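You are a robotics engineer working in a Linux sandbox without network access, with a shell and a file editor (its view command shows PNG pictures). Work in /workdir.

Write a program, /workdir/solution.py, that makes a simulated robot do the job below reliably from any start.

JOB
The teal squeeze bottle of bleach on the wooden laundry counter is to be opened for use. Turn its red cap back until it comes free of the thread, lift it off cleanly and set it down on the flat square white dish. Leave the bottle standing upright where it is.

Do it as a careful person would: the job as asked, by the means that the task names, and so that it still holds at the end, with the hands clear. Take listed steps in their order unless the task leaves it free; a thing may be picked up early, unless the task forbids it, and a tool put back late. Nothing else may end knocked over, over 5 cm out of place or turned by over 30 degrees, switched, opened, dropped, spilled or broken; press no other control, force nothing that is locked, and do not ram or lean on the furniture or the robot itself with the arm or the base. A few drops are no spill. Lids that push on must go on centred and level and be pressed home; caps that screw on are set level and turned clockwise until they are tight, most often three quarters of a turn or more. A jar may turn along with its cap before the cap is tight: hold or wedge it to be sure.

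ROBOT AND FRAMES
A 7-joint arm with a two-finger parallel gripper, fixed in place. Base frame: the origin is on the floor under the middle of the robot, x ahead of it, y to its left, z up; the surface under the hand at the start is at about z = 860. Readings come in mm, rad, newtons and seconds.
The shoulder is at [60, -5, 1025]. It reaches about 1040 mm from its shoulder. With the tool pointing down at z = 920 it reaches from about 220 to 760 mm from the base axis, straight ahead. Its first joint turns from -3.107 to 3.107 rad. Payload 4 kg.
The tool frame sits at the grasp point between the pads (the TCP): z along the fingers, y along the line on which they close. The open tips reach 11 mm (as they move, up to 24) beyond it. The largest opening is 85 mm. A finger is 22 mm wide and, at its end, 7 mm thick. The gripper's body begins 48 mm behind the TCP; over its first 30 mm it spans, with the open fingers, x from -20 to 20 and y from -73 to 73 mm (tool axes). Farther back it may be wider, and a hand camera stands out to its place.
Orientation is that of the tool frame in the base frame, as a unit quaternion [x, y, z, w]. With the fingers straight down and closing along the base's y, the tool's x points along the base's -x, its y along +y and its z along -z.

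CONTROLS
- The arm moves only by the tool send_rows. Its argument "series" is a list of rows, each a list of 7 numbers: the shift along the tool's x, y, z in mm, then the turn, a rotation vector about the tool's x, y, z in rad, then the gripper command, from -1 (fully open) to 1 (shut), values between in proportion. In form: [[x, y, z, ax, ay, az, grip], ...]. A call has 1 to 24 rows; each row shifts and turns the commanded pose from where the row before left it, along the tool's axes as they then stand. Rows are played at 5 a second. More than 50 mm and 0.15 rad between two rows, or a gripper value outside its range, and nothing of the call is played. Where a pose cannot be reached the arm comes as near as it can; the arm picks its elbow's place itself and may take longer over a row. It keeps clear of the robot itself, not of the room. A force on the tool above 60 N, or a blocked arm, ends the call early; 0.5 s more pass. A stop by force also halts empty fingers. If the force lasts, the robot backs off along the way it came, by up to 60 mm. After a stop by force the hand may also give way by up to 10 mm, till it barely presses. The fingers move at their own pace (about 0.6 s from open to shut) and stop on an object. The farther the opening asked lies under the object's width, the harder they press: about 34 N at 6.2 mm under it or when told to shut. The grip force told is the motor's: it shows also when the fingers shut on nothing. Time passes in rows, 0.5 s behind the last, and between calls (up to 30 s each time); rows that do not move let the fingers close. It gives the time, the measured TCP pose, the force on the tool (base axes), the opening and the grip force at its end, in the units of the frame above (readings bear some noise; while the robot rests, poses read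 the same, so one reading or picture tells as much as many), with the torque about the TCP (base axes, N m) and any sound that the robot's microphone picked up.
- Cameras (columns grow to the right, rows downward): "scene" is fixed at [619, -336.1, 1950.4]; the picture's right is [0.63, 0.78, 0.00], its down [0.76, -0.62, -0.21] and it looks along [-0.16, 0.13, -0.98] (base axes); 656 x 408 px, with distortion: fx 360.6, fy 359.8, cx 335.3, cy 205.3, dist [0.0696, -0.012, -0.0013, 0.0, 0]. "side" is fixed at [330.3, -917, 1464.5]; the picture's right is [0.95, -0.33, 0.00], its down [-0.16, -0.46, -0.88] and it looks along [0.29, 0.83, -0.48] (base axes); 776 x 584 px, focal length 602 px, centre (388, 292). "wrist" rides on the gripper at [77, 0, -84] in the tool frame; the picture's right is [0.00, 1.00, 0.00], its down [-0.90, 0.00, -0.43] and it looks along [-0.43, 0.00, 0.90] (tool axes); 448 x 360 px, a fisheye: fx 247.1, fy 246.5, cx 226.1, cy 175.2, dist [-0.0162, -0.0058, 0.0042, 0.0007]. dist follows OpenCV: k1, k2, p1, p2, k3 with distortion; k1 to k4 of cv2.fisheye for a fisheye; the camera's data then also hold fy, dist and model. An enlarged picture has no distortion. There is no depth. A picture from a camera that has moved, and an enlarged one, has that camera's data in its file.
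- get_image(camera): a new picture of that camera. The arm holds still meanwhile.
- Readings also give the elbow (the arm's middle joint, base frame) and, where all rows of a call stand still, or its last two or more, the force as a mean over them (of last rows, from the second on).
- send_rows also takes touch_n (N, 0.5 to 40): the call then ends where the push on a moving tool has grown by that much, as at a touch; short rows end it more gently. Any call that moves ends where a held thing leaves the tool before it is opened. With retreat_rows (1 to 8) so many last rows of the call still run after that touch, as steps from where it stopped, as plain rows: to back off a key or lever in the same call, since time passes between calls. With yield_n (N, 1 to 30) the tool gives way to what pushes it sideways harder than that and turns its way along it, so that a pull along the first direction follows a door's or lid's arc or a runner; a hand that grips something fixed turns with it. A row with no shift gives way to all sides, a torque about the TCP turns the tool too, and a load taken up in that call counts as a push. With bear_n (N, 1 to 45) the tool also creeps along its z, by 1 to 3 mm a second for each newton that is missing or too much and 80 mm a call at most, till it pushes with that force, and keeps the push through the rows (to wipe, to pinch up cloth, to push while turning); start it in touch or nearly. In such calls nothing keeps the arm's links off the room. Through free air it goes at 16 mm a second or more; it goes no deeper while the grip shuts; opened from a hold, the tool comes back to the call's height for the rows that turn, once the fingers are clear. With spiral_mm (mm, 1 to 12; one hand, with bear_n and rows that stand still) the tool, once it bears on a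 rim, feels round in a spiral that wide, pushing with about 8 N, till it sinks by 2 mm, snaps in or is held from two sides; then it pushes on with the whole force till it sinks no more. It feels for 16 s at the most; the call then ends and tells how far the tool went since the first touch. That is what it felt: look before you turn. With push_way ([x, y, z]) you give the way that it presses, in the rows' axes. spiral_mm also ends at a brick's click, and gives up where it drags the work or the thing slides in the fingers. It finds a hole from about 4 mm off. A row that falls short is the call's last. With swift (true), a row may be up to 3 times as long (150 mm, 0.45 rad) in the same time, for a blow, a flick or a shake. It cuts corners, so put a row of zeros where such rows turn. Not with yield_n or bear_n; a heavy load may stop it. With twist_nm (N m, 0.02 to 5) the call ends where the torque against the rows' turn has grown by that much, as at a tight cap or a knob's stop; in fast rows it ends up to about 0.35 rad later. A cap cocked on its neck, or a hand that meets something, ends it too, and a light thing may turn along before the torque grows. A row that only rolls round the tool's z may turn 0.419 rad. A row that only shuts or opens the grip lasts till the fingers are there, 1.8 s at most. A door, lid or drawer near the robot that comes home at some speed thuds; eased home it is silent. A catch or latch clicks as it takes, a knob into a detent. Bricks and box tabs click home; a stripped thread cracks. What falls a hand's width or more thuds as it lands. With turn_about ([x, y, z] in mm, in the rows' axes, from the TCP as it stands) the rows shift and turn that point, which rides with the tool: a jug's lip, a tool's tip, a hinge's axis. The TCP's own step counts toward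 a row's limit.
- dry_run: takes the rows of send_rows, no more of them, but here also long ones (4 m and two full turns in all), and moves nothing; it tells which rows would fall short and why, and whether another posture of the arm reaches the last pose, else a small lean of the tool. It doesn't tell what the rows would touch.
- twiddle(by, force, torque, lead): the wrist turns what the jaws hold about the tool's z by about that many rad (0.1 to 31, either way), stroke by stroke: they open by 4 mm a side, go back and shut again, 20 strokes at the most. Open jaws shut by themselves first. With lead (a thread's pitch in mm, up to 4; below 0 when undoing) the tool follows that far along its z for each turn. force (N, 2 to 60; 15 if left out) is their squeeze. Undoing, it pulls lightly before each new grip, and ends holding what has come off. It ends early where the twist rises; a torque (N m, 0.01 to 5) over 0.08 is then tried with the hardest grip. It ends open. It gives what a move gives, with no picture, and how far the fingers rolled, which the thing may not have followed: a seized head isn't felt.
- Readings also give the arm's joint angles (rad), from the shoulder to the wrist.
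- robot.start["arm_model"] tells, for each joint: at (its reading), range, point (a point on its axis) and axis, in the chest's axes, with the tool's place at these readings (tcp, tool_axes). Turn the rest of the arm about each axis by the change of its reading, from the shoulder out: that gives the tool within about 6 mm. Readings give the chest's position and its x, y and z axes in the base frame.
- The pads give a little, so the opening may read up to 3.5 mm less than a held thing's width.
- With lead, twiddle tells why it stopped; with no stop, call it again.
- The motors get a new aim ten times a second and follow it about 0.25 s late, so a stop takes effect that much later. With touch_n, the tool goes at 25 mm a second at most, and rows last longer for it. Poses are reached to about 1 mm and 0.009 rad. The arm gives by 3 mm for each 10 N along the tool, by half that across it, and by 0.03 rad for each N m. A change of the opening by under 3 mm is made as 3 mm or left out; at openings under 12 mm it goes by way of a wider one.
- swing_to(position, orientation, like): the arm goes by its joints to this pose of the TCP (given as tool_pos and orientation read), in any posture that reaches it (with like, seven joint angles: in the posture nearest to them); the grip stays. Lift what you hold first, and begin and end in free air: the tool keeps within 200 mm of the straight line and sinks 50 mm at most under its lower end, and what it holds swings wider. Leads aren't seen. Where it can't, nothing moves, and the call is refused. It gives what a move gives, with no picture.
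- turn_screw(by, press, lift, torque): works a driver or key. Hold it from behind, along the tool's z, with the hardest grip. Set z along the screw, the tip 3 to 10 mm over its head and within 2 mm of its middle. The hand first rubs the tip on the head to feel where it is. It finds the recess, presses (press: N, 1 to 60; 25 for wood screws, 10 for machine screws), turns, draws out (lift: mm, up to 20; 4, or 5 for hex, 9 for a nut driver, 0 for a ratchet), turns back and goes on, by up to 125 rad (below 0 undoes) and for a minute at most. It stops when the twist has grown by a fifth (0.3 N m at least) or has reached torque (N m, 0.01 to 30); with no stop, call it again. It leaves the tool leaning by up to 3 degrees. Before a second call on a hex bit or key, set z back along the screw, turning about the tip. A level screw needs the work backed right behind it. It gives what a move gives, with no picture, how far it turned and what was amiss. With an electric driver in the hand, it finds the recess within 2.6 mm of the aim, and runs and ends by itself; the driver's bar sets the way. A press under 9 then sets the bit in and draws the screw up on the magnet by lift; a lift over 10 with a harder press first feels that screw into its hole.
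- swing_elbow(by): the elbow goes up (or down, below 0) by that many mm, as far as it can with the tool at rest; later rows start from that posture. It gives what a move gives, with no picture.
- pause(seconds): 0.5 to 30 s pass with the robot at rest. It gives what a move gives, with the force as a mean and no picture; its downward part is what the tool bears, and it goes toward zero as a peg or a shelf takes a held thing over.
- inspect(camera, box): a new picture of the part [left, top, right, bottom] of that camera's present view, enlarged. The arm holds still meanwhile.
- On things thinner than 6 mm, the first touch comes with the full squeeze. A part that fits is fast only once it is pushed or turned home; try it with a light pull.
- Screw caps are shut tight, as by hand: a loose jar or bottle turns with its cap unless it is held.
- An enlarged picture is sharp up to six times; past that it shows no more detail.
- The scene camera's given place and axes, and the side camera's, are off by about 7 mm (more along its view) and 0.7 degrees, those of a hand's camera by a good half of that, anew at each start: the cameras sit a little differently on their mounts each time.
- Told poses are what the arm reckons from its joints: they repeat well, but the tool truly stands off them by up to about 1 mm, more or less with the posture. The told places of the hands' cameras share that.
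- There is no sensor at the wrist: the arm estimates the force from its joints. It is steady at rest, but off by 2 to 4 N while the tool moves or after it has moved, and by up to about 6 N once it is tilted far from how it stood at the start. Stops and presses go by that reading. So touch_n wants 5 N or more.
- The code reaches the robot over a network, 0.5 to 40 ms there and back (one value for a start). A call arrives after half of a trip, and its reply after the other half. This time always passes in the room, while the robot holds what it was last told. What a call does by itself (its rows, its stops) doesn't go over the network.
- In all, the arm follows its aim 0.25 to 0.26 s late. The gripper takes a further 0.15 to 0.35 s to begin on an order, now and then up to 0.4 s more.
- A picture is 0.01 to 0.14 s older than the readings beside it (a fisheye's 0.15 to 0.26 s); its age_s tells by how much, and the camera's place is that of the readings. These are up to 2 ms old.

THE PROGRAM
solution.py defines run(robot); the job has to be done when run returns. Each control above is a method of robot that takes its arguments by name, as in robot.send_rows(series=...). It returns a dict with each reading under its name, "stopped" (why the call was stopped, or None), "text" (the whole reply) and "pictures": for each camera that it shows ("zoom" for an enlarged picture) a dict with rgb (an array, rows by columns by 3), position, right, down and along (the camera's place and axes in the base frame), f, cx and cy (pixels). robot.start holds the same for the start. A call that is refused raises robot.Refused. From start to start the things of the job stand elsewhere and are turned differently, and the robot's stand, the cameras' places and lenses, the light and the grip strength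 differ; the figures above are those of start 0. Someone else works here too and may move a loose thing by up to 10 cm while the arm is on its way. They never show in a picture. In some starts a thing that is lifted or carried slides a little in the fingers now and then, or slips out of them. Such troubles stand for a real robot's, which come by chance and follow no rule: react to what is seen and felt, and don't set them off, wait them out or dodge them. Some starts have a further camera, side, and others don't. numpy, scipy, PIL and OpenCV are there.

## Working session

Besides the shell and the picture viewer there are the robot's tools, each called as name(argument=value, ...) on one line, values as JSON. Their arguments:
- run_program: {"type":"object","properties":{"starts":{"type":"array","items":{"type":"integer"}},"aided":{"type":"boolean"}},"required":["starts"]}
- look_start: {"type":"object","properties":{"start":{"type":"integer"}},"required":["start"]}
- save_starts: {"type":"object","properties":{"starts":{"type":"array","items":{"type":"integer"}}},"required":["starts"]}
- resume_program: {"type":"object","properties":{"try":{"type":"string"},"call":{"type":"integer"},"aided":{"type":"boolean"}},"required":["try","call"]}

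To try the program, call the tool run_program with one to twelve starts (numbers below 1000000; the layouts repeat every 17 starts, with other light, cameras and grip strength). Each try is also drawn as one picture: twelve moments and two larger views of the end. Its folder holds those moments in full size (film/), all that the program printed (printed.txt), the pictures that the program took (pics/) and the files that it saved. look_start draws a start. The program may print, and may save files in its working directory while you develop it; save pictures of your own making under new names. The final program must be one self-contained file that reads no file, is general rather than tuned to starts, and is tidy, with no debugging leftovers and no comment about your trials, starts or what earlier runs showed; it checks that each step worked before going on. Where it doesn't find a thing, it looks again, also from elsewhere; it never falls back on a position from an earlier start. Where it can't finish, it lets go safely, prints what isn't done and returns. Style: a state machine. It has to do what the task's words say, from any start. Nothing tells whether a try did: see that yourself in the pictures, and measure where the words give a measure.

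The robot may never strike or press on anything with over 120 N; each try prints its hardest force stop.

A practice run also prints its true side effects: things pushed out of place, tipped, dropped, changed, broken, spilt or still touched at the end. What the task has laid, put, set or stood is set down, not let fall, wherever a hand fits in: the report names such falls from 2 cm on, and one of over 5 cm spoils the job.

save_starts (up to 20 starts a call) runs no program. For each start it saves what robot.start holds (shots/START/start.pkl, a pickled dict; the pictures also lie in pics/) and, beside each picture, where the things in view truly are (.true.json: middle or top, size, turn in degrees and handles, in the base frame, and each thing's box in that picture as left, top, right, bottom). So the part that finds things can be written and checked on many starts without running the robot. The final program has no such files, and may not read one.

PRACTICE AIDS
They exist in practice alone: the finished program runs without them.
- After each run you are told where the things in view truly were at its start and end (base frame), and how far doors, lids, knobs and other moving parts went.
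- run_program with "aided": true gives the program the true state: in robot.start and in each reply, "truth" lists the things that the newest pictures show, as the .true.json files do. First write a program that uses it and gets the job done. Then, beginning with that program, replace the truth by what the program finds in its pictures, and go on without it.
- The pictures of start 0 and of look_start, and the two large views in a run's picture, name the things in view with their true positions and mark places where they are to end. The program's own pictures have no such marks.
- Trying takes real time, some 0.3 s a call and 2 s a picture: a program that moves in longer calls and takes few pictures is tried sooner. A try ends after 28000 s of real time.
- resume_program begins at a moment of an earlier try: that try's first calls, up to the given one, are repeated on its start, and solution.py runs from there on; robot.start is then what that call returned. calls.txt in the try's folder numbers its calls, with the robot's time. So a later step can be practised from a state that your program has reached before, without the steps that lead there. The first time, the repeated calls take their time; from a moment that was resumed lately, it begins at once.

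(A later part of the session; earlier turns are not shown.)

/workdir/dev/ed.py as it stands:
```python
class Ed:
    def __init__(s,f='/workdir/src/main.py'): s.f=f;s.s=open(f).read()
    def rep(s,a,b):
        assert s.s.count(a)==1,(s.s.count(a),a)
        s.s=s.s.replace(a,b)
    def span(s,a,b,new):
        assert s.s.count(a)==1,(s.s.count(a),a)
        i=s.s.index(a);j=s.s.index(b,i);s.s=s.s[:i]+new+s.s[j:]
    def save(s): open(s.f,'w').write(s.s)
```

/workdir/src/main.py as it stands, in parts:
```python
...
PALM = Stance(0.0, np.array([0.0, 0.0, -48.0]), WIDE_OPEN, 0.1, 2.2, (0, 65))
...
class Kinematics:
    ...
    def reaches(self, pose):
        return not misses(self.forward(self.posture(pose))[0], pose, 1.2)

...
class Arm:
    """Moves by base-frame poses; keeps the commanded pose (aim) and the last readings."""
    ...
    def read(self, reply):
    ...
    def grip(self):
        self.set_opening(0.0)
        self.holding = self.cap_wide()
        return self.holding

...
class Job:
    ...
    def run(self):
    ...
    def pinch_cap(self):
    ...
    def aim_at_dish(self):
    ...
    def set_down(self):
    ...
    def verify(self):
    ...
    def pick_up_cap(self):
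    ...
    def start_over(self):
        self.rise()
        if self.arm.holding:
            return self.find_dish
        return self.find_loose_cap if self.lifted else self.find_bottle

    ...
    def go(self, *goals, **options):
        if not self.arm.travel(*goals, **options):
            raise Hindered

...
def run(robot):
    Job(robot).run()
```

```bash
cd /workdir && cp src/main.py dev/main_v5.py && python - <<'P'
import sys,re; sys.path.insert(0,'dev')
from ed import Ed
e=Ed()
e.s=re.sub(r'(?<![\w.])find_cap\(','detect_cap(',e.s)
e.s=re.sub(r'(?<![\w.])find_dish\((?!self\))','detect_dish(',e.s)
e.span('class Job:','    def run(self):','''class Job:
    """The state machine: each state is a method that returns the next one, or None at the end.

    find_bottle > measure_bottle > loosen > measure_bottle > unscrew > measure_bottle > pinch_cap
    > lift_cap > find_dish > aim_at_dish > set_down > verify. The other states recover from faults.
    """

    MOST_VISITS = 8  # of any state but measure_bottle, which stands between the others

    def __init__(self, robot):
        self.robot = robot
        self.arm = Arm(robot)
        self.model = self.arm.model
        self.fixed_cameras = [name for name in ("scene", "side") if name in robot.start["pictures"]]
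        self.to_do = "unscrewing the cap, lifting it off and setting it on the dish"
        self.top = None               # the middle of the cap's top while it is on the bottle
        self.place = self.yaw = None  # of the bottle, as last measured
        self.bottle_turn = 0.0        # how far the hand has turned the bottle along
        self.undone = 0.0             # how far it has turned the cap on the bottle
        self.stance = PALM            # in which the hand last landed on the cap
        self.hard_press = HARD_PRESS  # lessened if it trips the arm's force stop
        self.idle_support = 0.0       # the upward force that is read with a free hand
        self.pinch = None             # the pose in which the cap was last taken
        self.pinch_tilt = None        # the hand's tilt at which the held cap stands upright
        self.lifted = False           # whether the cap is off the bottle
        self.dish = None              # the middle of the dish, at the height of its rim
        self.loose_cap = None         # the middle of a cap that has left the fingers
        self.overview = None          # the last view from above of the dish or the loose cap
        self.side_step = 80.0         # between the two viewpoints over a loose cap
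        self.bad_headings = []        # those at which the hand did not get down

''')
e.s=e.s.replace('self.CLEAR_Z','CLEAR_Z')
e.span('UP = np.array','Pose = namedtuple','''UP = np.array([0.0, 0.0, 1.0])

# The things. Rings are cross-sections, each a height and two half widths; their heights count from
# the cap's middle and from the bottle's foot.
COUNTER_Z = 860.0
CAP_WIDTH, CAP_HEIGHT = 36.0, 28.0
CAP_TOP_Z = COUNTER_Z + 266.0
CAP_RINGS = ((-14, 17.7, 17.7), (12.5, 17.7, 17.7), (14, 16.2, 16.2))
BOTTLE_RINGS = ((0, 43, 34), (120, 43, 34), (156, 43, 34), (169, 41.5, 33), (200, 29, 22.5), (228, 14, 14))
BOTTLE_WEIGHT = 6.5
DISH_HALF, DISH_RIM_Z = 55.0, COUNTER_Z + 7.0

# The handling.
WIDE_OPEN = 85.0
PINCH_POINT = np.array([0.0, 0.0, 8.0])        # on the pads, in the tool frame
CLEAR_Z = CAP_TOP_Z + 110                      # up here the hand swings over all that is on the counter
HOVER = 4.0                                    # over the cap's top, between strokes
TEST_LIFT = 14.0                               # enough to take up the bottle's weight
HARD_PRESS, LIGHT_PRESS = 55.0, 20.0           # on a tight cap, on a loosened one
HARD_STROKE, TEST_STROKE = 0.18, 0.45          # under the hard press, then under the light one
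LOOSE_TURN, FREE_TURN = np.radians([45, 360])  # of the cap, from its seat

''')
e.s=e.s.replace('TRIAL_LIFT','TEST_LIFT').replace('TRIAL_STROKE','TEST_STROKE')
e.rep('''    def read(self, reply):
''','''    def read(self, reply):
        """Take in a call's readings and notice a lost cap. False if the call was stopped."""
''')
e.rep('''    def grip(self):
''','''    def grip(self):
        """Shut the fingers. True if they stop on something as wide as the cap."""
''')
e.rep('''    def pinch_cap(self):
''','''    def pinch_cap(self):
        """Take the freed cap by its sides, from as steeply above as the arm reaches."""
''')
e.rep('''    def aim_at_dish(self):
''','''    def aim_at_dish(self):
        """Carry the cap over the dish and measure the dish's place from there."""
''')
e.rep('''    def set_down(self):
''','''    def set_down(self):
        """Look at the dish once more from close by, lower the cap until it touches and let go."""
''')
e.rep('''    def verify(self):
''','''    def verify(self):
        """With the hand clear, see that the cap is on the dish and that the bottle stands."""
''')
e.rep('''    def pick_up_cap(self):
''','''    def pick_up_cap(self):
        """Take a fallen cap, across its axis if it lies on its side."""
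''')
e.rep('''    def start_over(self):
''','''    def start_over(self):
        """After a move that fell short: get clear and look afresh."""
''')
e.rep('''    GIVE_ACROSS, GIVE_ALONG, GIVE_TURN = 0.15, 0.3, 0.03
''','''    GIVE_ACROSS, GIVE_ALONG = 0.15, 0.3  # mm per N
    GIVE_TURN = 0.03  # rad per N m
''')
e.save()
P
python -m pyflakes src/main.py 2>&1 | head; awk 'length>112{print FILENAME": "FNR": "length}' src/main.py; grep -n "find_dish\|find_cap\|detect_" src/main.py; python - <<'P'
import ast,re
s=open('/workdir/src/main.py').read()
names=set(re.findall(r'def (\w+)',s))|set(re.findall(r'\b[A-Z][A-Z_]+\b',s))|set(re.findall(r'self\.(\w+)',s))
print([n for n in names if len(re.findall(r'\b'+n+r'\b',s))<2])
P
cp src/main.py solution.py && python -c "import solution"
```

```text
python3.13: No module named pyflakes
src/main.py: 258: 115
src/main.py: 338: 117
src/main.py: 403: 114
src/main.py: 759: 116
190:def detect_cap(view, *heights, on_bottle=False):
268:def detect_dish(view, centre, half, contrast):
491:    > lift_cap > find_dish > aim_at_dish > set_down > verify. The other states recover from faults.
539:        middle = self.search(lambda view: detect_cap(view, CAP_TOP_Z - CAP_HEIGHT / 2, on_bottle=True),
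606:        return self.find_dish
608:    def find_dish(self):
610:        self.dish = self.search(lambda view: detect_dish(view, ahead, 860, 0.2), "the dish")
616:        dish = detect_dish(self.overview, self.dish, 240, 0.14)
619:            return self.find_dish
628:        dish = detect_dish(self.arm.look(), self.dish, 110, 0.08)
641:        dish, cap = detect_dish(view, self.dish, 240, 0.14), detect_cap(view, DISH_RIM_Z + 11)
651:        rough = self.search(lambda view: detect_cap(view, *heights), "the cap")
672:        seen = detect_cap(self.arm.look(), middle[2])
682:        return self.find_dish
688:            return self.find_dish
712:        middle = detect_cap(view, self.top[2] - CAP_HEIGHT / 2, on_bottle=True)
['INTER_LINEAR', 'CHAIN_APPROX_NONE', 'INTER_CUBIC', 'BORDER_CONSTANT', 'RETR_EXTERNAL']
```

run_program(starts=[102,103,104,105,106,107,108,109,110,111,112,113])

```text
start 102: the program ran to its end; ended at 258 s after 117 calls; force stops 0; side effects: none; picture: runs/047_start102/film.png
truly, at the start (base frame, mm): thick bleach bottle middle [744.0, -331.0, 991.0], turned -45.0 degrees; tablet dish middle [322.0, -342.0, 864.0], turned 3.0 degrees; hand spa dial middle [528.0, 65.0, 897.0], turned to 0.0 degrees (shut 0.0, open 120.0)
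truly, at the end (base frame, mm): thick bleach bottle middle [745.0, -330.0, 991.0], turned -42.0 degrees; tablet dish middle [322.0, -342.0, 864.0], turned 3.0 degrees; lid middle [322.0, -341.0, 878.0], turned -81.0 degrees; spin dryer crank middle [599.0, -304.0, 1013.0], turned to 0.0 degrees (shut 0.0, open 360.0); spin dryer lid middle [577.0, -502.0, 1014.0], turned to -0.0 degrees (shut 0.0, open 95.0); spin dryer basket middle [581.0, -502.0, 932.0], turned to 0.0 degrees (shut 0.0, open 360.0)
truly, parts that move: hand spa dial turns from 0 (shut) to 120 (open) degrees: 0 at the start, 0 to 0 on the way, 0 at the end; spin dryer crank turns from 0 (shut) to 360 (open) degrees: 0 at the start, 0 to 0 on the way, 0 at the end; spin dryer lid turns from 0 (shut) to 95 (open) degrees: -0 at the start, -0 to -0 on the way, -0 at the end; spin dryer basket turns from 0 (shut) to 360 (open) degrees: 0 at the start, 0 to 0 on the way, 0 at the end
Done: the cap lies on the dish and the bottle stands open in its place.

start 103: the program ran to its end; ended at 250 s after 115 calls; force stops 0; side effects: none; picture: runs/047_start103/film.png
truly, at the start (base frame, mm): thick bleach bottle middle [626.0, 413.0, 991.0], turned 60.0 degrees; tablet dish middle [474.0, 170.0, 864.0], turned -10.0 degrees; hand spa dial middle [306.0, 440.0, 897.0], turned to 0.0 degrees (shut 0.0, open 120.0); bath thermometer middle [44.0, 455.0, 868.0], turned -39.0 degrees; rolled face cloth middle [35.0, 561.0, 886.0]; thermometer button middle [-22.0, 507.0, 878.0], slid to -0.0 (shut 0.0, open 3.0); rolled face cloth middle [94.0, 623.0, 886.0]
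truly, at the end (base frame, mm): thick bleach bottle middle [625.0, 415.0, 991.0], turned 64.0 degrees; tablet dish middle [474.0, 170.0, 864.0], turned -10.0 degrees; spin dryer crank middle [640.0, 267.0, 1013.0], turned to 0.0 degrees (shut 0.0, open 360.0); lid middle [474.0, 172.0, 878.0], turned 33.0 degrees; spin dryer lid middle [782.0, 127.0, 1014.0], turned to -0.0 degrees (shut 0.0, open 95.0); spin dryer basket middle [784.0, 130.0, 932.0], turned to 0.0 degrees (shut 0.0, open 360.0); hand spa dial middle [306.0, 440.0, 897.0], turned to 0.0 degrees (shut 0.0, open 120.0); hand spa middle [407.0, 473.0, 915.0], turned -44.0 degrees
truly, parts that move: hand spa dial turns from 0 (shut) to 120 (open) degrees: 0 at the start, 0 to 0 on the way, 0 at the end; thermometer button slides from 0 (shut) to 3 (open) mm: -0 at the start, -0 to -0 on the way, -0 at the end; spin dryer crank turns from 0 (shut) to 360 (open) degrees: 0 at the start, 0 to 0 on the way, 0 at the end; spin dryer lid turns from 0 (shut) to 95 (open) degrees: -0 at the start, -0 to -0 on the way, -0 at the end; spin dryer basket turns from 0 (shut) to 360 (open) degrees: 0 at the start, 0 to 0 on the way, 0 at the end
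Done: the cap lies on the dish and the bottle stands open in its place.

start 104: the program ran to its end; ended at 253 s after 117 calls; force stops 0; side effects: none; picture: runs/047_start104/film.png
truly, at the start (base frame, mm): thick bleach bottle middle [392.0, -769.0, 991.0], turned 59.0 degrees; tablet dish middle [74.0, -543.0, 864.0], turned -19.0 degrees; spin dryer crank middle [300.0, -627.0, 1013.0], turned to 0.0 degrees (shut 0.0, open 360.0)
truly, at the end (base frame, mm): thick bleach bottle middle [392.0, -769.0, 991.0], turned 61.0 degrees; tablet dish middle [74.0, -543.0, 864.0], turned -19.0 degrees; lid middle [71.0, -549.0, 878.0], turned 20.0 degrees; spin dryer crank middle [300.0, -627.0, 1013.0], turned to 0.0 degrees (shut 0.0, open 360.0); spin dryer lid middle [163.0, -772.0, 1014.0], turned to -0.0 degrees (shut 0.0, open 95.0); spin dryer basket middle [166.0, -774.0, 932.0], turned to 0.0 degrees (shut 0.0, open 360.0)
truly, parts that move: spin dryer crank turns from 0 (shut) to 360 (open) degrees: 0 at the start, 0 to 0 on the way, 0 at the end; spin dryer lid turns from 0 (shut) to 95 (open) degrees: -0 at the start, -0 to -0 on the way, -0 at the end; spin dryer basket turns from 0 (shut) to 360 (open) degrees: 0 at the start, 0 to 0 on the way, 0 at the end; hand spa dial turns from 0 (shut) to 120 (open) degrees: 0 at the start, 0 to 0 on the way, 0 at the end
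Done: the cap lies on the dish and the bottle stands open in its place.

start 105: the program ran to its end; ended at 262 s after 114 calls; force stops 0; side effects: none; picture: runs/047_start105/film.png
truly, at the start (base frame, mm): thick bleach bottle middle [841.0, 290.0, 991.0], turned -69.0 degrees; tablet dish middle [601.0, 109.0, 864.0], turned 83.0 degrees
truly, at the end (base frame, mm): thick bleach bottle middle [840.0, 291.0, 991.0], turned -66.0 degrees; tablet dish middle [601.0, 109.0, 864.0], turned 83.0 degrees; spin dryer crank middle [716.0, 243.0, 1013.0], turned to 0.0 degrees (shut 0.0, open 360.0); lid middle [605.0, 106.0, 878.0], turned -90.0 degrees; spin dryer lid middle [841.0, 88.0, 1014.0], turned to -0.0 degrees (shut 0.0, open 95.0); spin dryer basket middle [845.0, 90.0, 932.0], turned to 0.0 degrees (shut 0.0, open 360.0)
truly, parts that move: spin dryer crank turns from 0 (shut) to 360 (open) degrees: 0 at the start, 0 to 0 on the way, 0 at the end; spin dryer lid turns from 0 (shut) to 95 (open) degrees: -0 at the start, -0 to -0 on the way, -0 at the end; spin dryer basket turns from 0 (shut) to 360 (open) degrees: 0 at the start, 0 to 0 on the way, 0 at the end; hand spa dial turns from 0 (shut) to 120 (open) degrees: 0 at the start, 0 to 0 on the way, 0 at the end
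Done: the cap lies on the dish and the bottle stands open in its place.

start 106: the program ran to its end; ended at 256 s after 116 calls; force stops 0; side effects: none; picture: runs/047_start106/film.png
truly, at the start (base frame, mm): thick bleach bottle middle [732.0, 341.0, 991.0], turned 74.0 degrees; tablet dish middle [525.0, 58.0, 864.0], turned -116.0 degrees; spin dryer crank middle [676.0, 209.0, 1013.0], turned to 0.0 degrees (shut 0.0, open 360.0)
truly, at the end (base frame, mm): thick bleach bottle middle [731.0, 342.0, 991.0], turned 78.0 degrees; tablet dish middle [525.0, 58.0, 864.0], turned -116.0 degrees; spin dryer crank middle [676.0, 209.0, 1013.0], turned to 0.0 degrees (shut 0.0, open 360.0); lid middle [520.0, 64.0, 878.0], turned 36.0 degrees; spin dryer lid middle [796.0, 50.0, 1014.0], turned to -0.0 degrees (shut 0.0, open 95.0); spin dryer basket middle [799.0, 53.0, 932.0], turned to 0.0 degrees (shut 0.0, open 360.0)
truly, parts that move: spin dryer crank turns from 0 (shut) to 360 (open) degrees: 0 at the start, 0 to 0 on the way, 0 at the end; spin dryer lid turns from 0 (shut) to 95 (open) degrees: -0 at the start, -0 to -0 on the way, -0 at the end; spin dryer basket turns from 0 (shut) to 360 (open) degrees: 0 at the start, 0 to 0 on the way, 0 at the end; hand spa dial turns from 0 (shut) to 120 (open) degrees: 0 at the start, 0 to 0 on the way, 0 at the end
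Done: the cap lies on the dish and the bottle stands open in its place.

start 107: the program ran to its end; ended at 187 s after 88 calls; force stops 0; side effects: none; picture: runs/047_start107/film.png
truly, at the start (base frame, mm): thick bleach bottle middle [524.0, -137.0, 991.0], turned 99.0 degrees; tablet dish middle [410.0, -297.0, 864.0], turned 93.0 degrees; lid middle [524.0, -137.0, 1112.0], turned 99.0 degrees
truly, at the end (base frame, mm): thick bleach bottle middle [524.0, -137.0, 991.0], turned 100.0 degrees; tablet dish middle [410.0, -297.0, 864.0], turned 93.0 degrees; lid middle [410.0, -301.0, 878.0], turned -113.0 degrees; spin dryer crank middle [705.0, -211.0, 1013.0], turned to 0.0 degrees (shut 0.0, open 360.0); spin dryer lid middle [716.0, -410.0, 1014.0], turned to -0.0 degrees (shut 0.0, open 95.0); spin dryer basket middle [720.0, -410.0, 932.0], turned to 0.0 degrees (shut 0.0, open 360.0)
truly, parts that move: spin dryer crank turns from 0 (shut) to 360 (open) degrees: 0 at the start, 0 to 0 on the way, 0 at the end; spin dryer lid turns from 0 (shut) to 95 (open) degrees: -0 at the start, -0 to -0 on the way, -0 at the end; hand spa dial turns from 0 (shut) to 120 (open) degrees: 0 at the start, 0 to 0 on the way, 0 at the end; spin dryer basket turns from 0 (shut) to 360 (open) degrees: 0 at the start, 0 to 0 on the way, 0 at the end
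Done: the cap lies on the dish and the bottle stands open in its place.

start 108: the program ran to its end; ended at 197 s after 92 calls; force stops 0; side effects: none; picture: runs/047_start108/film.png
truly, at the start (base frame, mm): thick bleach bottle middle [521.0, 177.0, 991.0], turned 91.0 degrees; tablet dish middle [316.0, 228.0, 864.0], turned -146.0 degrees; lid middle [521.0, 177.0, 1112.0], turned 91.0 degrees
truly, at the end (base frame, mm): thick bleach bottle middle [521.0, 178.0, 991.0], turned 93.0 degrees; tablet dish middle [316.0, 228.0, 864.0], turned -146.0 degrees; lid middle [317.0, 226.0, 878.0], turned 33.0 degrees; hand spa dial middle [299.0, 485.0, 897.0], turned to 0.0 degrees (shut 0.0, open 120.0); spin dryer crank middle [639.0, 325.0, 1013.0], turned to 0.0 degrees (shut 0.0, open 360.0); hand spa middle [397.0, 521.0, 915.0], turned -42.0 degrees
truly, parts that move: spin dryer crank turns from 0 (shut) to 360 (open) degrees: 0 at the start, 0 to 0 on the way, 0 at the end; spin dryer lid turns from 0 (shut) to 95 (open) degrees: -0 at the start, -0 to -0 on the way, -0 at the end; spin dryer basket turns from 0 (shut) to 360 (open) degrees: 0 at the start, 0 to 0 on the way, 0 at the end; hand spa dial turns from 0 (shut) to 120 (open) degrees: 0 at the start, 0 to 0 on the way, 0 at the end; laundry cupboard right door turns from 0 (shut) to 95 (open) degrees: 0 at the start, 0 to 0 on the way, 0 at the end
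Done: the cap lies on the dish and the bottle stands open in its place.

start 109: the program ran to its end; ended at 252 s after 116 calls; force stops 0; side effects: none; picture: runs/047_start109/film.png
truly, at the start (base frame, mm): thick bleach bottle middle [577.0, 374.0, 991.0], turned -127.0 degrees; tablet dish middle [234.0, 300.0, 864.0], turned -86.0 degrees; lid middle [577.0, 374.0, 1112.0], turned -127.0 degrees; hand spa dial middle [326.0, 432.0, 897.0], turned to 0.0 degrees (shut 0.0, open 120.0); spin dryer crank middle [645.0, 233.0, 1013.0], turned to 0.0 degrees (shut 0.0, open 360.0); hand spa middle [428.0, 456.0, 915.0], turned -48.0 degrees
truly, at the end (base frame, mm): thick bleach bottle middle [576.0, 374.0, 991.0], turned -125.0 degrees; tablet dish middle [234.0, 300.0, 864.0], turned -86.0 degrees; lid middle [232.0, 303.0, 878.0], turned -18.0 degrees; hand spa dial middle [326.0, 432.0, 897.0], turned to 0.0 degrees (shut 0.0, open 120.0); hand spa middle [428.0, 456.0, 915.0], turned -48.0 degrees; bath thermometer middle [65.0, 467.0, 868.0], turned -43.0 degrees; rolled face cloth middle [64.0, 573.0, 886.0]; thermometer button middle [4.0, 524.0, 878.0], slid to -0.0 (shut 0.0, open 3.0)
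truly, parts that move: hand spa dial turns from 0 (shut) to 120 (open) degrees: 0 at the start, 0 to 0 on the way, 0 at the end; spin dryer crank turns from 0 (shut) to 360 (open) degrees: 0 at the start, 0 to 0 on the way, 0 at the end; spin dryer lid turns from 0 (shut) to 95 (open) degrees: -0 at the start, -0 to -0 on the way, -0 at the end; spin dryer basket turns from 0 (shut) to 360 (open) degrees: 0 at the start, 0 to 0 on the way, 0 at the end; thermometer button slides from 0 (shut) to 3 (open) mm: -0 at the start, -0 to -0 on the way, -0 at the end
Done: the cap lies on the dish and the bottle stands open in its place.

start 110: the program ran to its end; ended at 264 s after 120 calls; force stops 0; side effects: none; picture: runs/047_start110/film.png
truly, at the start (base frame, mm): thick bleach bottle middle [662.0, 431.0, 991.0], turned 99.0 degrees; tablet dish middle [425.0, 114.0, 864.0], turned 28.0 degrees; hand spa dial middle [329.0, 430.0, 897.0], turned to 0.0 degrees (shut 0.0, open 120.0); bath thermometer middle [68.0, 465.0, 868.0], turned -43.0 degrees; hand spa middle [431.0, 455.0, 915.0], turned -48.0 degrees; rolled face cloth middle [68.0, 572.0, 886.0]
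truly, at the end (base frame, mm): thick bleach bottle middle [661.0, 431.0, 991.0], turned 101.0 degrees; tablet dish middle [425.0, 114.0, 864.0], turned 28.0 degrees; lid middle [425.0, 113.0, 878.0], turned 70.0 degrees; spin dryer crank middle [648.0, 232.0, 1013.0], turned to 0.0 degrees (shut 0.0, open 360.0); spin dryer lid middle [778.0, 81.0, 1014.0], turned to -0.0 degrees (shut 0.0, open 95.0); hand spa dial middle [329.0, 430.0, 897.0], turned to 0.0 degrees (shut 0.0, open 120.0)
truly, parts that move: hand spa dial turns from 0 (shut) to 120 (open) degrees: 0 at the start, 0 to 0 on the way, 0 at the end; spin dryer crank turns from 0 (shut) to 360 (open) degrees: 0 at the start, 0 to 0 on the way, 0 at the end; spin dryer lid turns from 0 (shut) to 95 (open) degrees: -0 at the start, -0 to -0 on the way, -0 at the end; spin dryer basket turns from 0 (shut) to 360 (open) degrees: 0 at the start, 0 to 0 on the way, 0 at the end
Done: the cap lies on the dish and the bottle stands open in its place.

start 111: the program ran to its end; ended at 254 s after 117 calls; force stops 0; side effects: none; picture: runs/047_start111/film.png
truly, at the start (base frame, mm): thick bleach bottle middle [655.0, 453.0, 991.0], turned 65.0 degrees; tablet dish middle [491.0, 28.0, 864.0], turned -18.0 degrees; spin dryer crank middle [624.0, 300.0, 1013.0], turned to 0.0 degrees (shut 0.0, open 360.0)
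truly, at the end (base frame, mm): thick bleach bottle middle [654.0, 454.0, 991.0], turned 68.0 degrees; tablet dish middle [491.0, 28.0, 864.0], turned -18.0 degrees; lid middle [494.0, 27.0, 878.0], turned 19.0 degrees; spin dryer crank middle [624.0, 300.0, 1013.0], turned to 0.0 degrees (shut 0.0, open 360.0); spin dryer lid middle [761.0, 156.0, 1014.0], turned to -0.0 degrees (shut 0.0, open 95.0); spin dryer basket middle [764.0, 159.0, 932.0], turned to 0.0 degrees (shut 0.0, open 360.0)
truly, parts that move: spin dryer crank turns from 0 (shut) to 360 (open) degrees: 0 at the start, 0 to 0 on the way, 0 at the end; spin dryer lid turns from 0 (shut) to 95 (open) degrees: -0 at the start, -0 to -0 on the way, -0 at the end; spin dryer basket turns from 0 (shut) to 360 (open) degrees: 0 at the start, 0 to 0 on the way, 0 at the end; hand spa dial turns from 0 (shut) to 120 (open) degrees: 0 at the start, 0 to 0 on the way, 0 at the end
Done: the cap lies on the dish and the bottle stands open in its place.

start 112: the program ran to its end; ended at 185 s after 89 calls; force stops 0; side effects: none; picture: runs/047_start112/film.png
truly, at the start (base frame, mm): thick bleach bottle middle [318.0, 382.0, 991.0], turned -56.0 degrees; tablet dish middle [79.0, 340.0, 864.0], turned -51.0 degrees; lid middle [318.0, 382.0, 1112.0], turned -56.0 degrees; spin dryer crank middle [293.0, 619.0, 1013.0], turned to 0.0 degrees (shut 0.0, open 360.0); hand spa dial middle [-71.0, 524.0, 897.0], turned to 0.0 degrees (shut 0.0, open 120.0)
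truly, at the end (base frame, mm): thick bleach bottle middle [318.0, 383.0, 991.0], turned -55.0 degrees; tablet dish middle [79.0, 340.0, 864.0], turned -51.0 degrees; lid middle [80.0, 339.0, 878.0], turned 99.0 degrees; hand spa dial middle [-71.0, 524.0, 897.0], turned to 0.0 degrees (shut 0.0, open 120.0); spin dryer crank middle [293.0, 619.0, 1013.0], turned to 0.0 degrees (shut 0.0, open 360.0); hand spa middle [-18.0, 615.0, 915.0], turned -2.0 degrees
truly, parts that move: spin dryer crank turns from 0 (shut) to 360 (open) degrees: 0 at the start, 0 to 0 on the way, 0 at the end; hand spa dial turns from 0 (shut) to 120 (open) degrees: 0 at the start, 0 to 0 on the way, 0 at the end; spin dryer lid turns from 0 (shut) to 95 (open) degrees: -0 at the start, -0 to -0 on the way, -0 at the end; spin dryer basket turns from 0 (shut) to 360 (open) degrees: 0 at the start, 0 to 0 on the way, 0 at the end; thermometer button slides from 0 (shut) to 3 (open) mm: -0 at the start, -0 to -0 on the way, -0 at the end; laundry cupboard right door turns from 0 (shut) to 95 (open) degrees: 0 at the start, 0 to 0 on the way, 0 at the end
Done: the cap lies on the dish and the bottle stands open in its place.

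start 113: the program ran to its end; ended at 184 s after 87 calls; force stops 0; side effects: none; picture: runs/047_start113/film.png
truly, at the start (base frame, mm): thick bleach bottle middle [428.0, 304.0, 991.0], turned 148.0 degrees; tablet dish middle [269.0, 328.0, 864.0], turned -72.0 degrees; lid middle [428.0, 304.0, 1112.0], turned 148.0 degrees; spin dryer crank middle [603.0, 398.0, 1013.0], turned to 0.0 degrees (shut 0.0, open 360.0); hand spa dial middle [257.0, 544.0, 897.0], turned to 0.0 degrees (shut 0.0, open 120.0); hand spa middle [354.0, 584.0, 915.0], turned -39.0 degrees
truly, at the end (base frame, mm): thick bleach bottle middle [428.0, 304.0, 991.0], turned 149.0 degrees; tablet dish middle [269.0, 328.0, 864.0], turned -72.0 degrees; lid middle [266.0, 334.0, 878.0], turned -67.0 degrees; hand spa dial middle [257.0, 544.0, 897.0], turned to 0.0 degrees (shut 0.0, open 120.0); spin dryer crank middle [603.0, 398.0, 1013.0], turned to 0.0 degrees (shut 0.0, open 360.0); hand spa middle [354.0, 584.0, 915.0], turned -39.0 degrees
truly, parts that move: spin dryer crank turns from 0 (shut) to 360 (open) degrees: 0 at the start, 0 to 0 on the way, 0 at the end; hand spa dial turns from 0 (shut) to 120 (open) degrees: 0 at the start, 0 to 0 on the way, 0 at the end; spin dryer lid turns from 0 (shut) to 95 (open) degrees: -0 at the start, -0 to -0 on the way, -0 at the end; spin dryer basket turns from 0 (shut) to 360 (open) degrees: 0 at the start, 0 to 0 on the way, 0 at the end; thermometer button slides from 0 (shut) to 3 (open) mm: -0 at the start, -0 to -0 on the way, -0 at the end; laundry cupboard right door turns from 0 (shut) to 95 (open) degrees: 0 at the start, 0 to 0 on the way, 0 at the end
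Done: the cap lies on the dish and the bottle stands open in its place.
```

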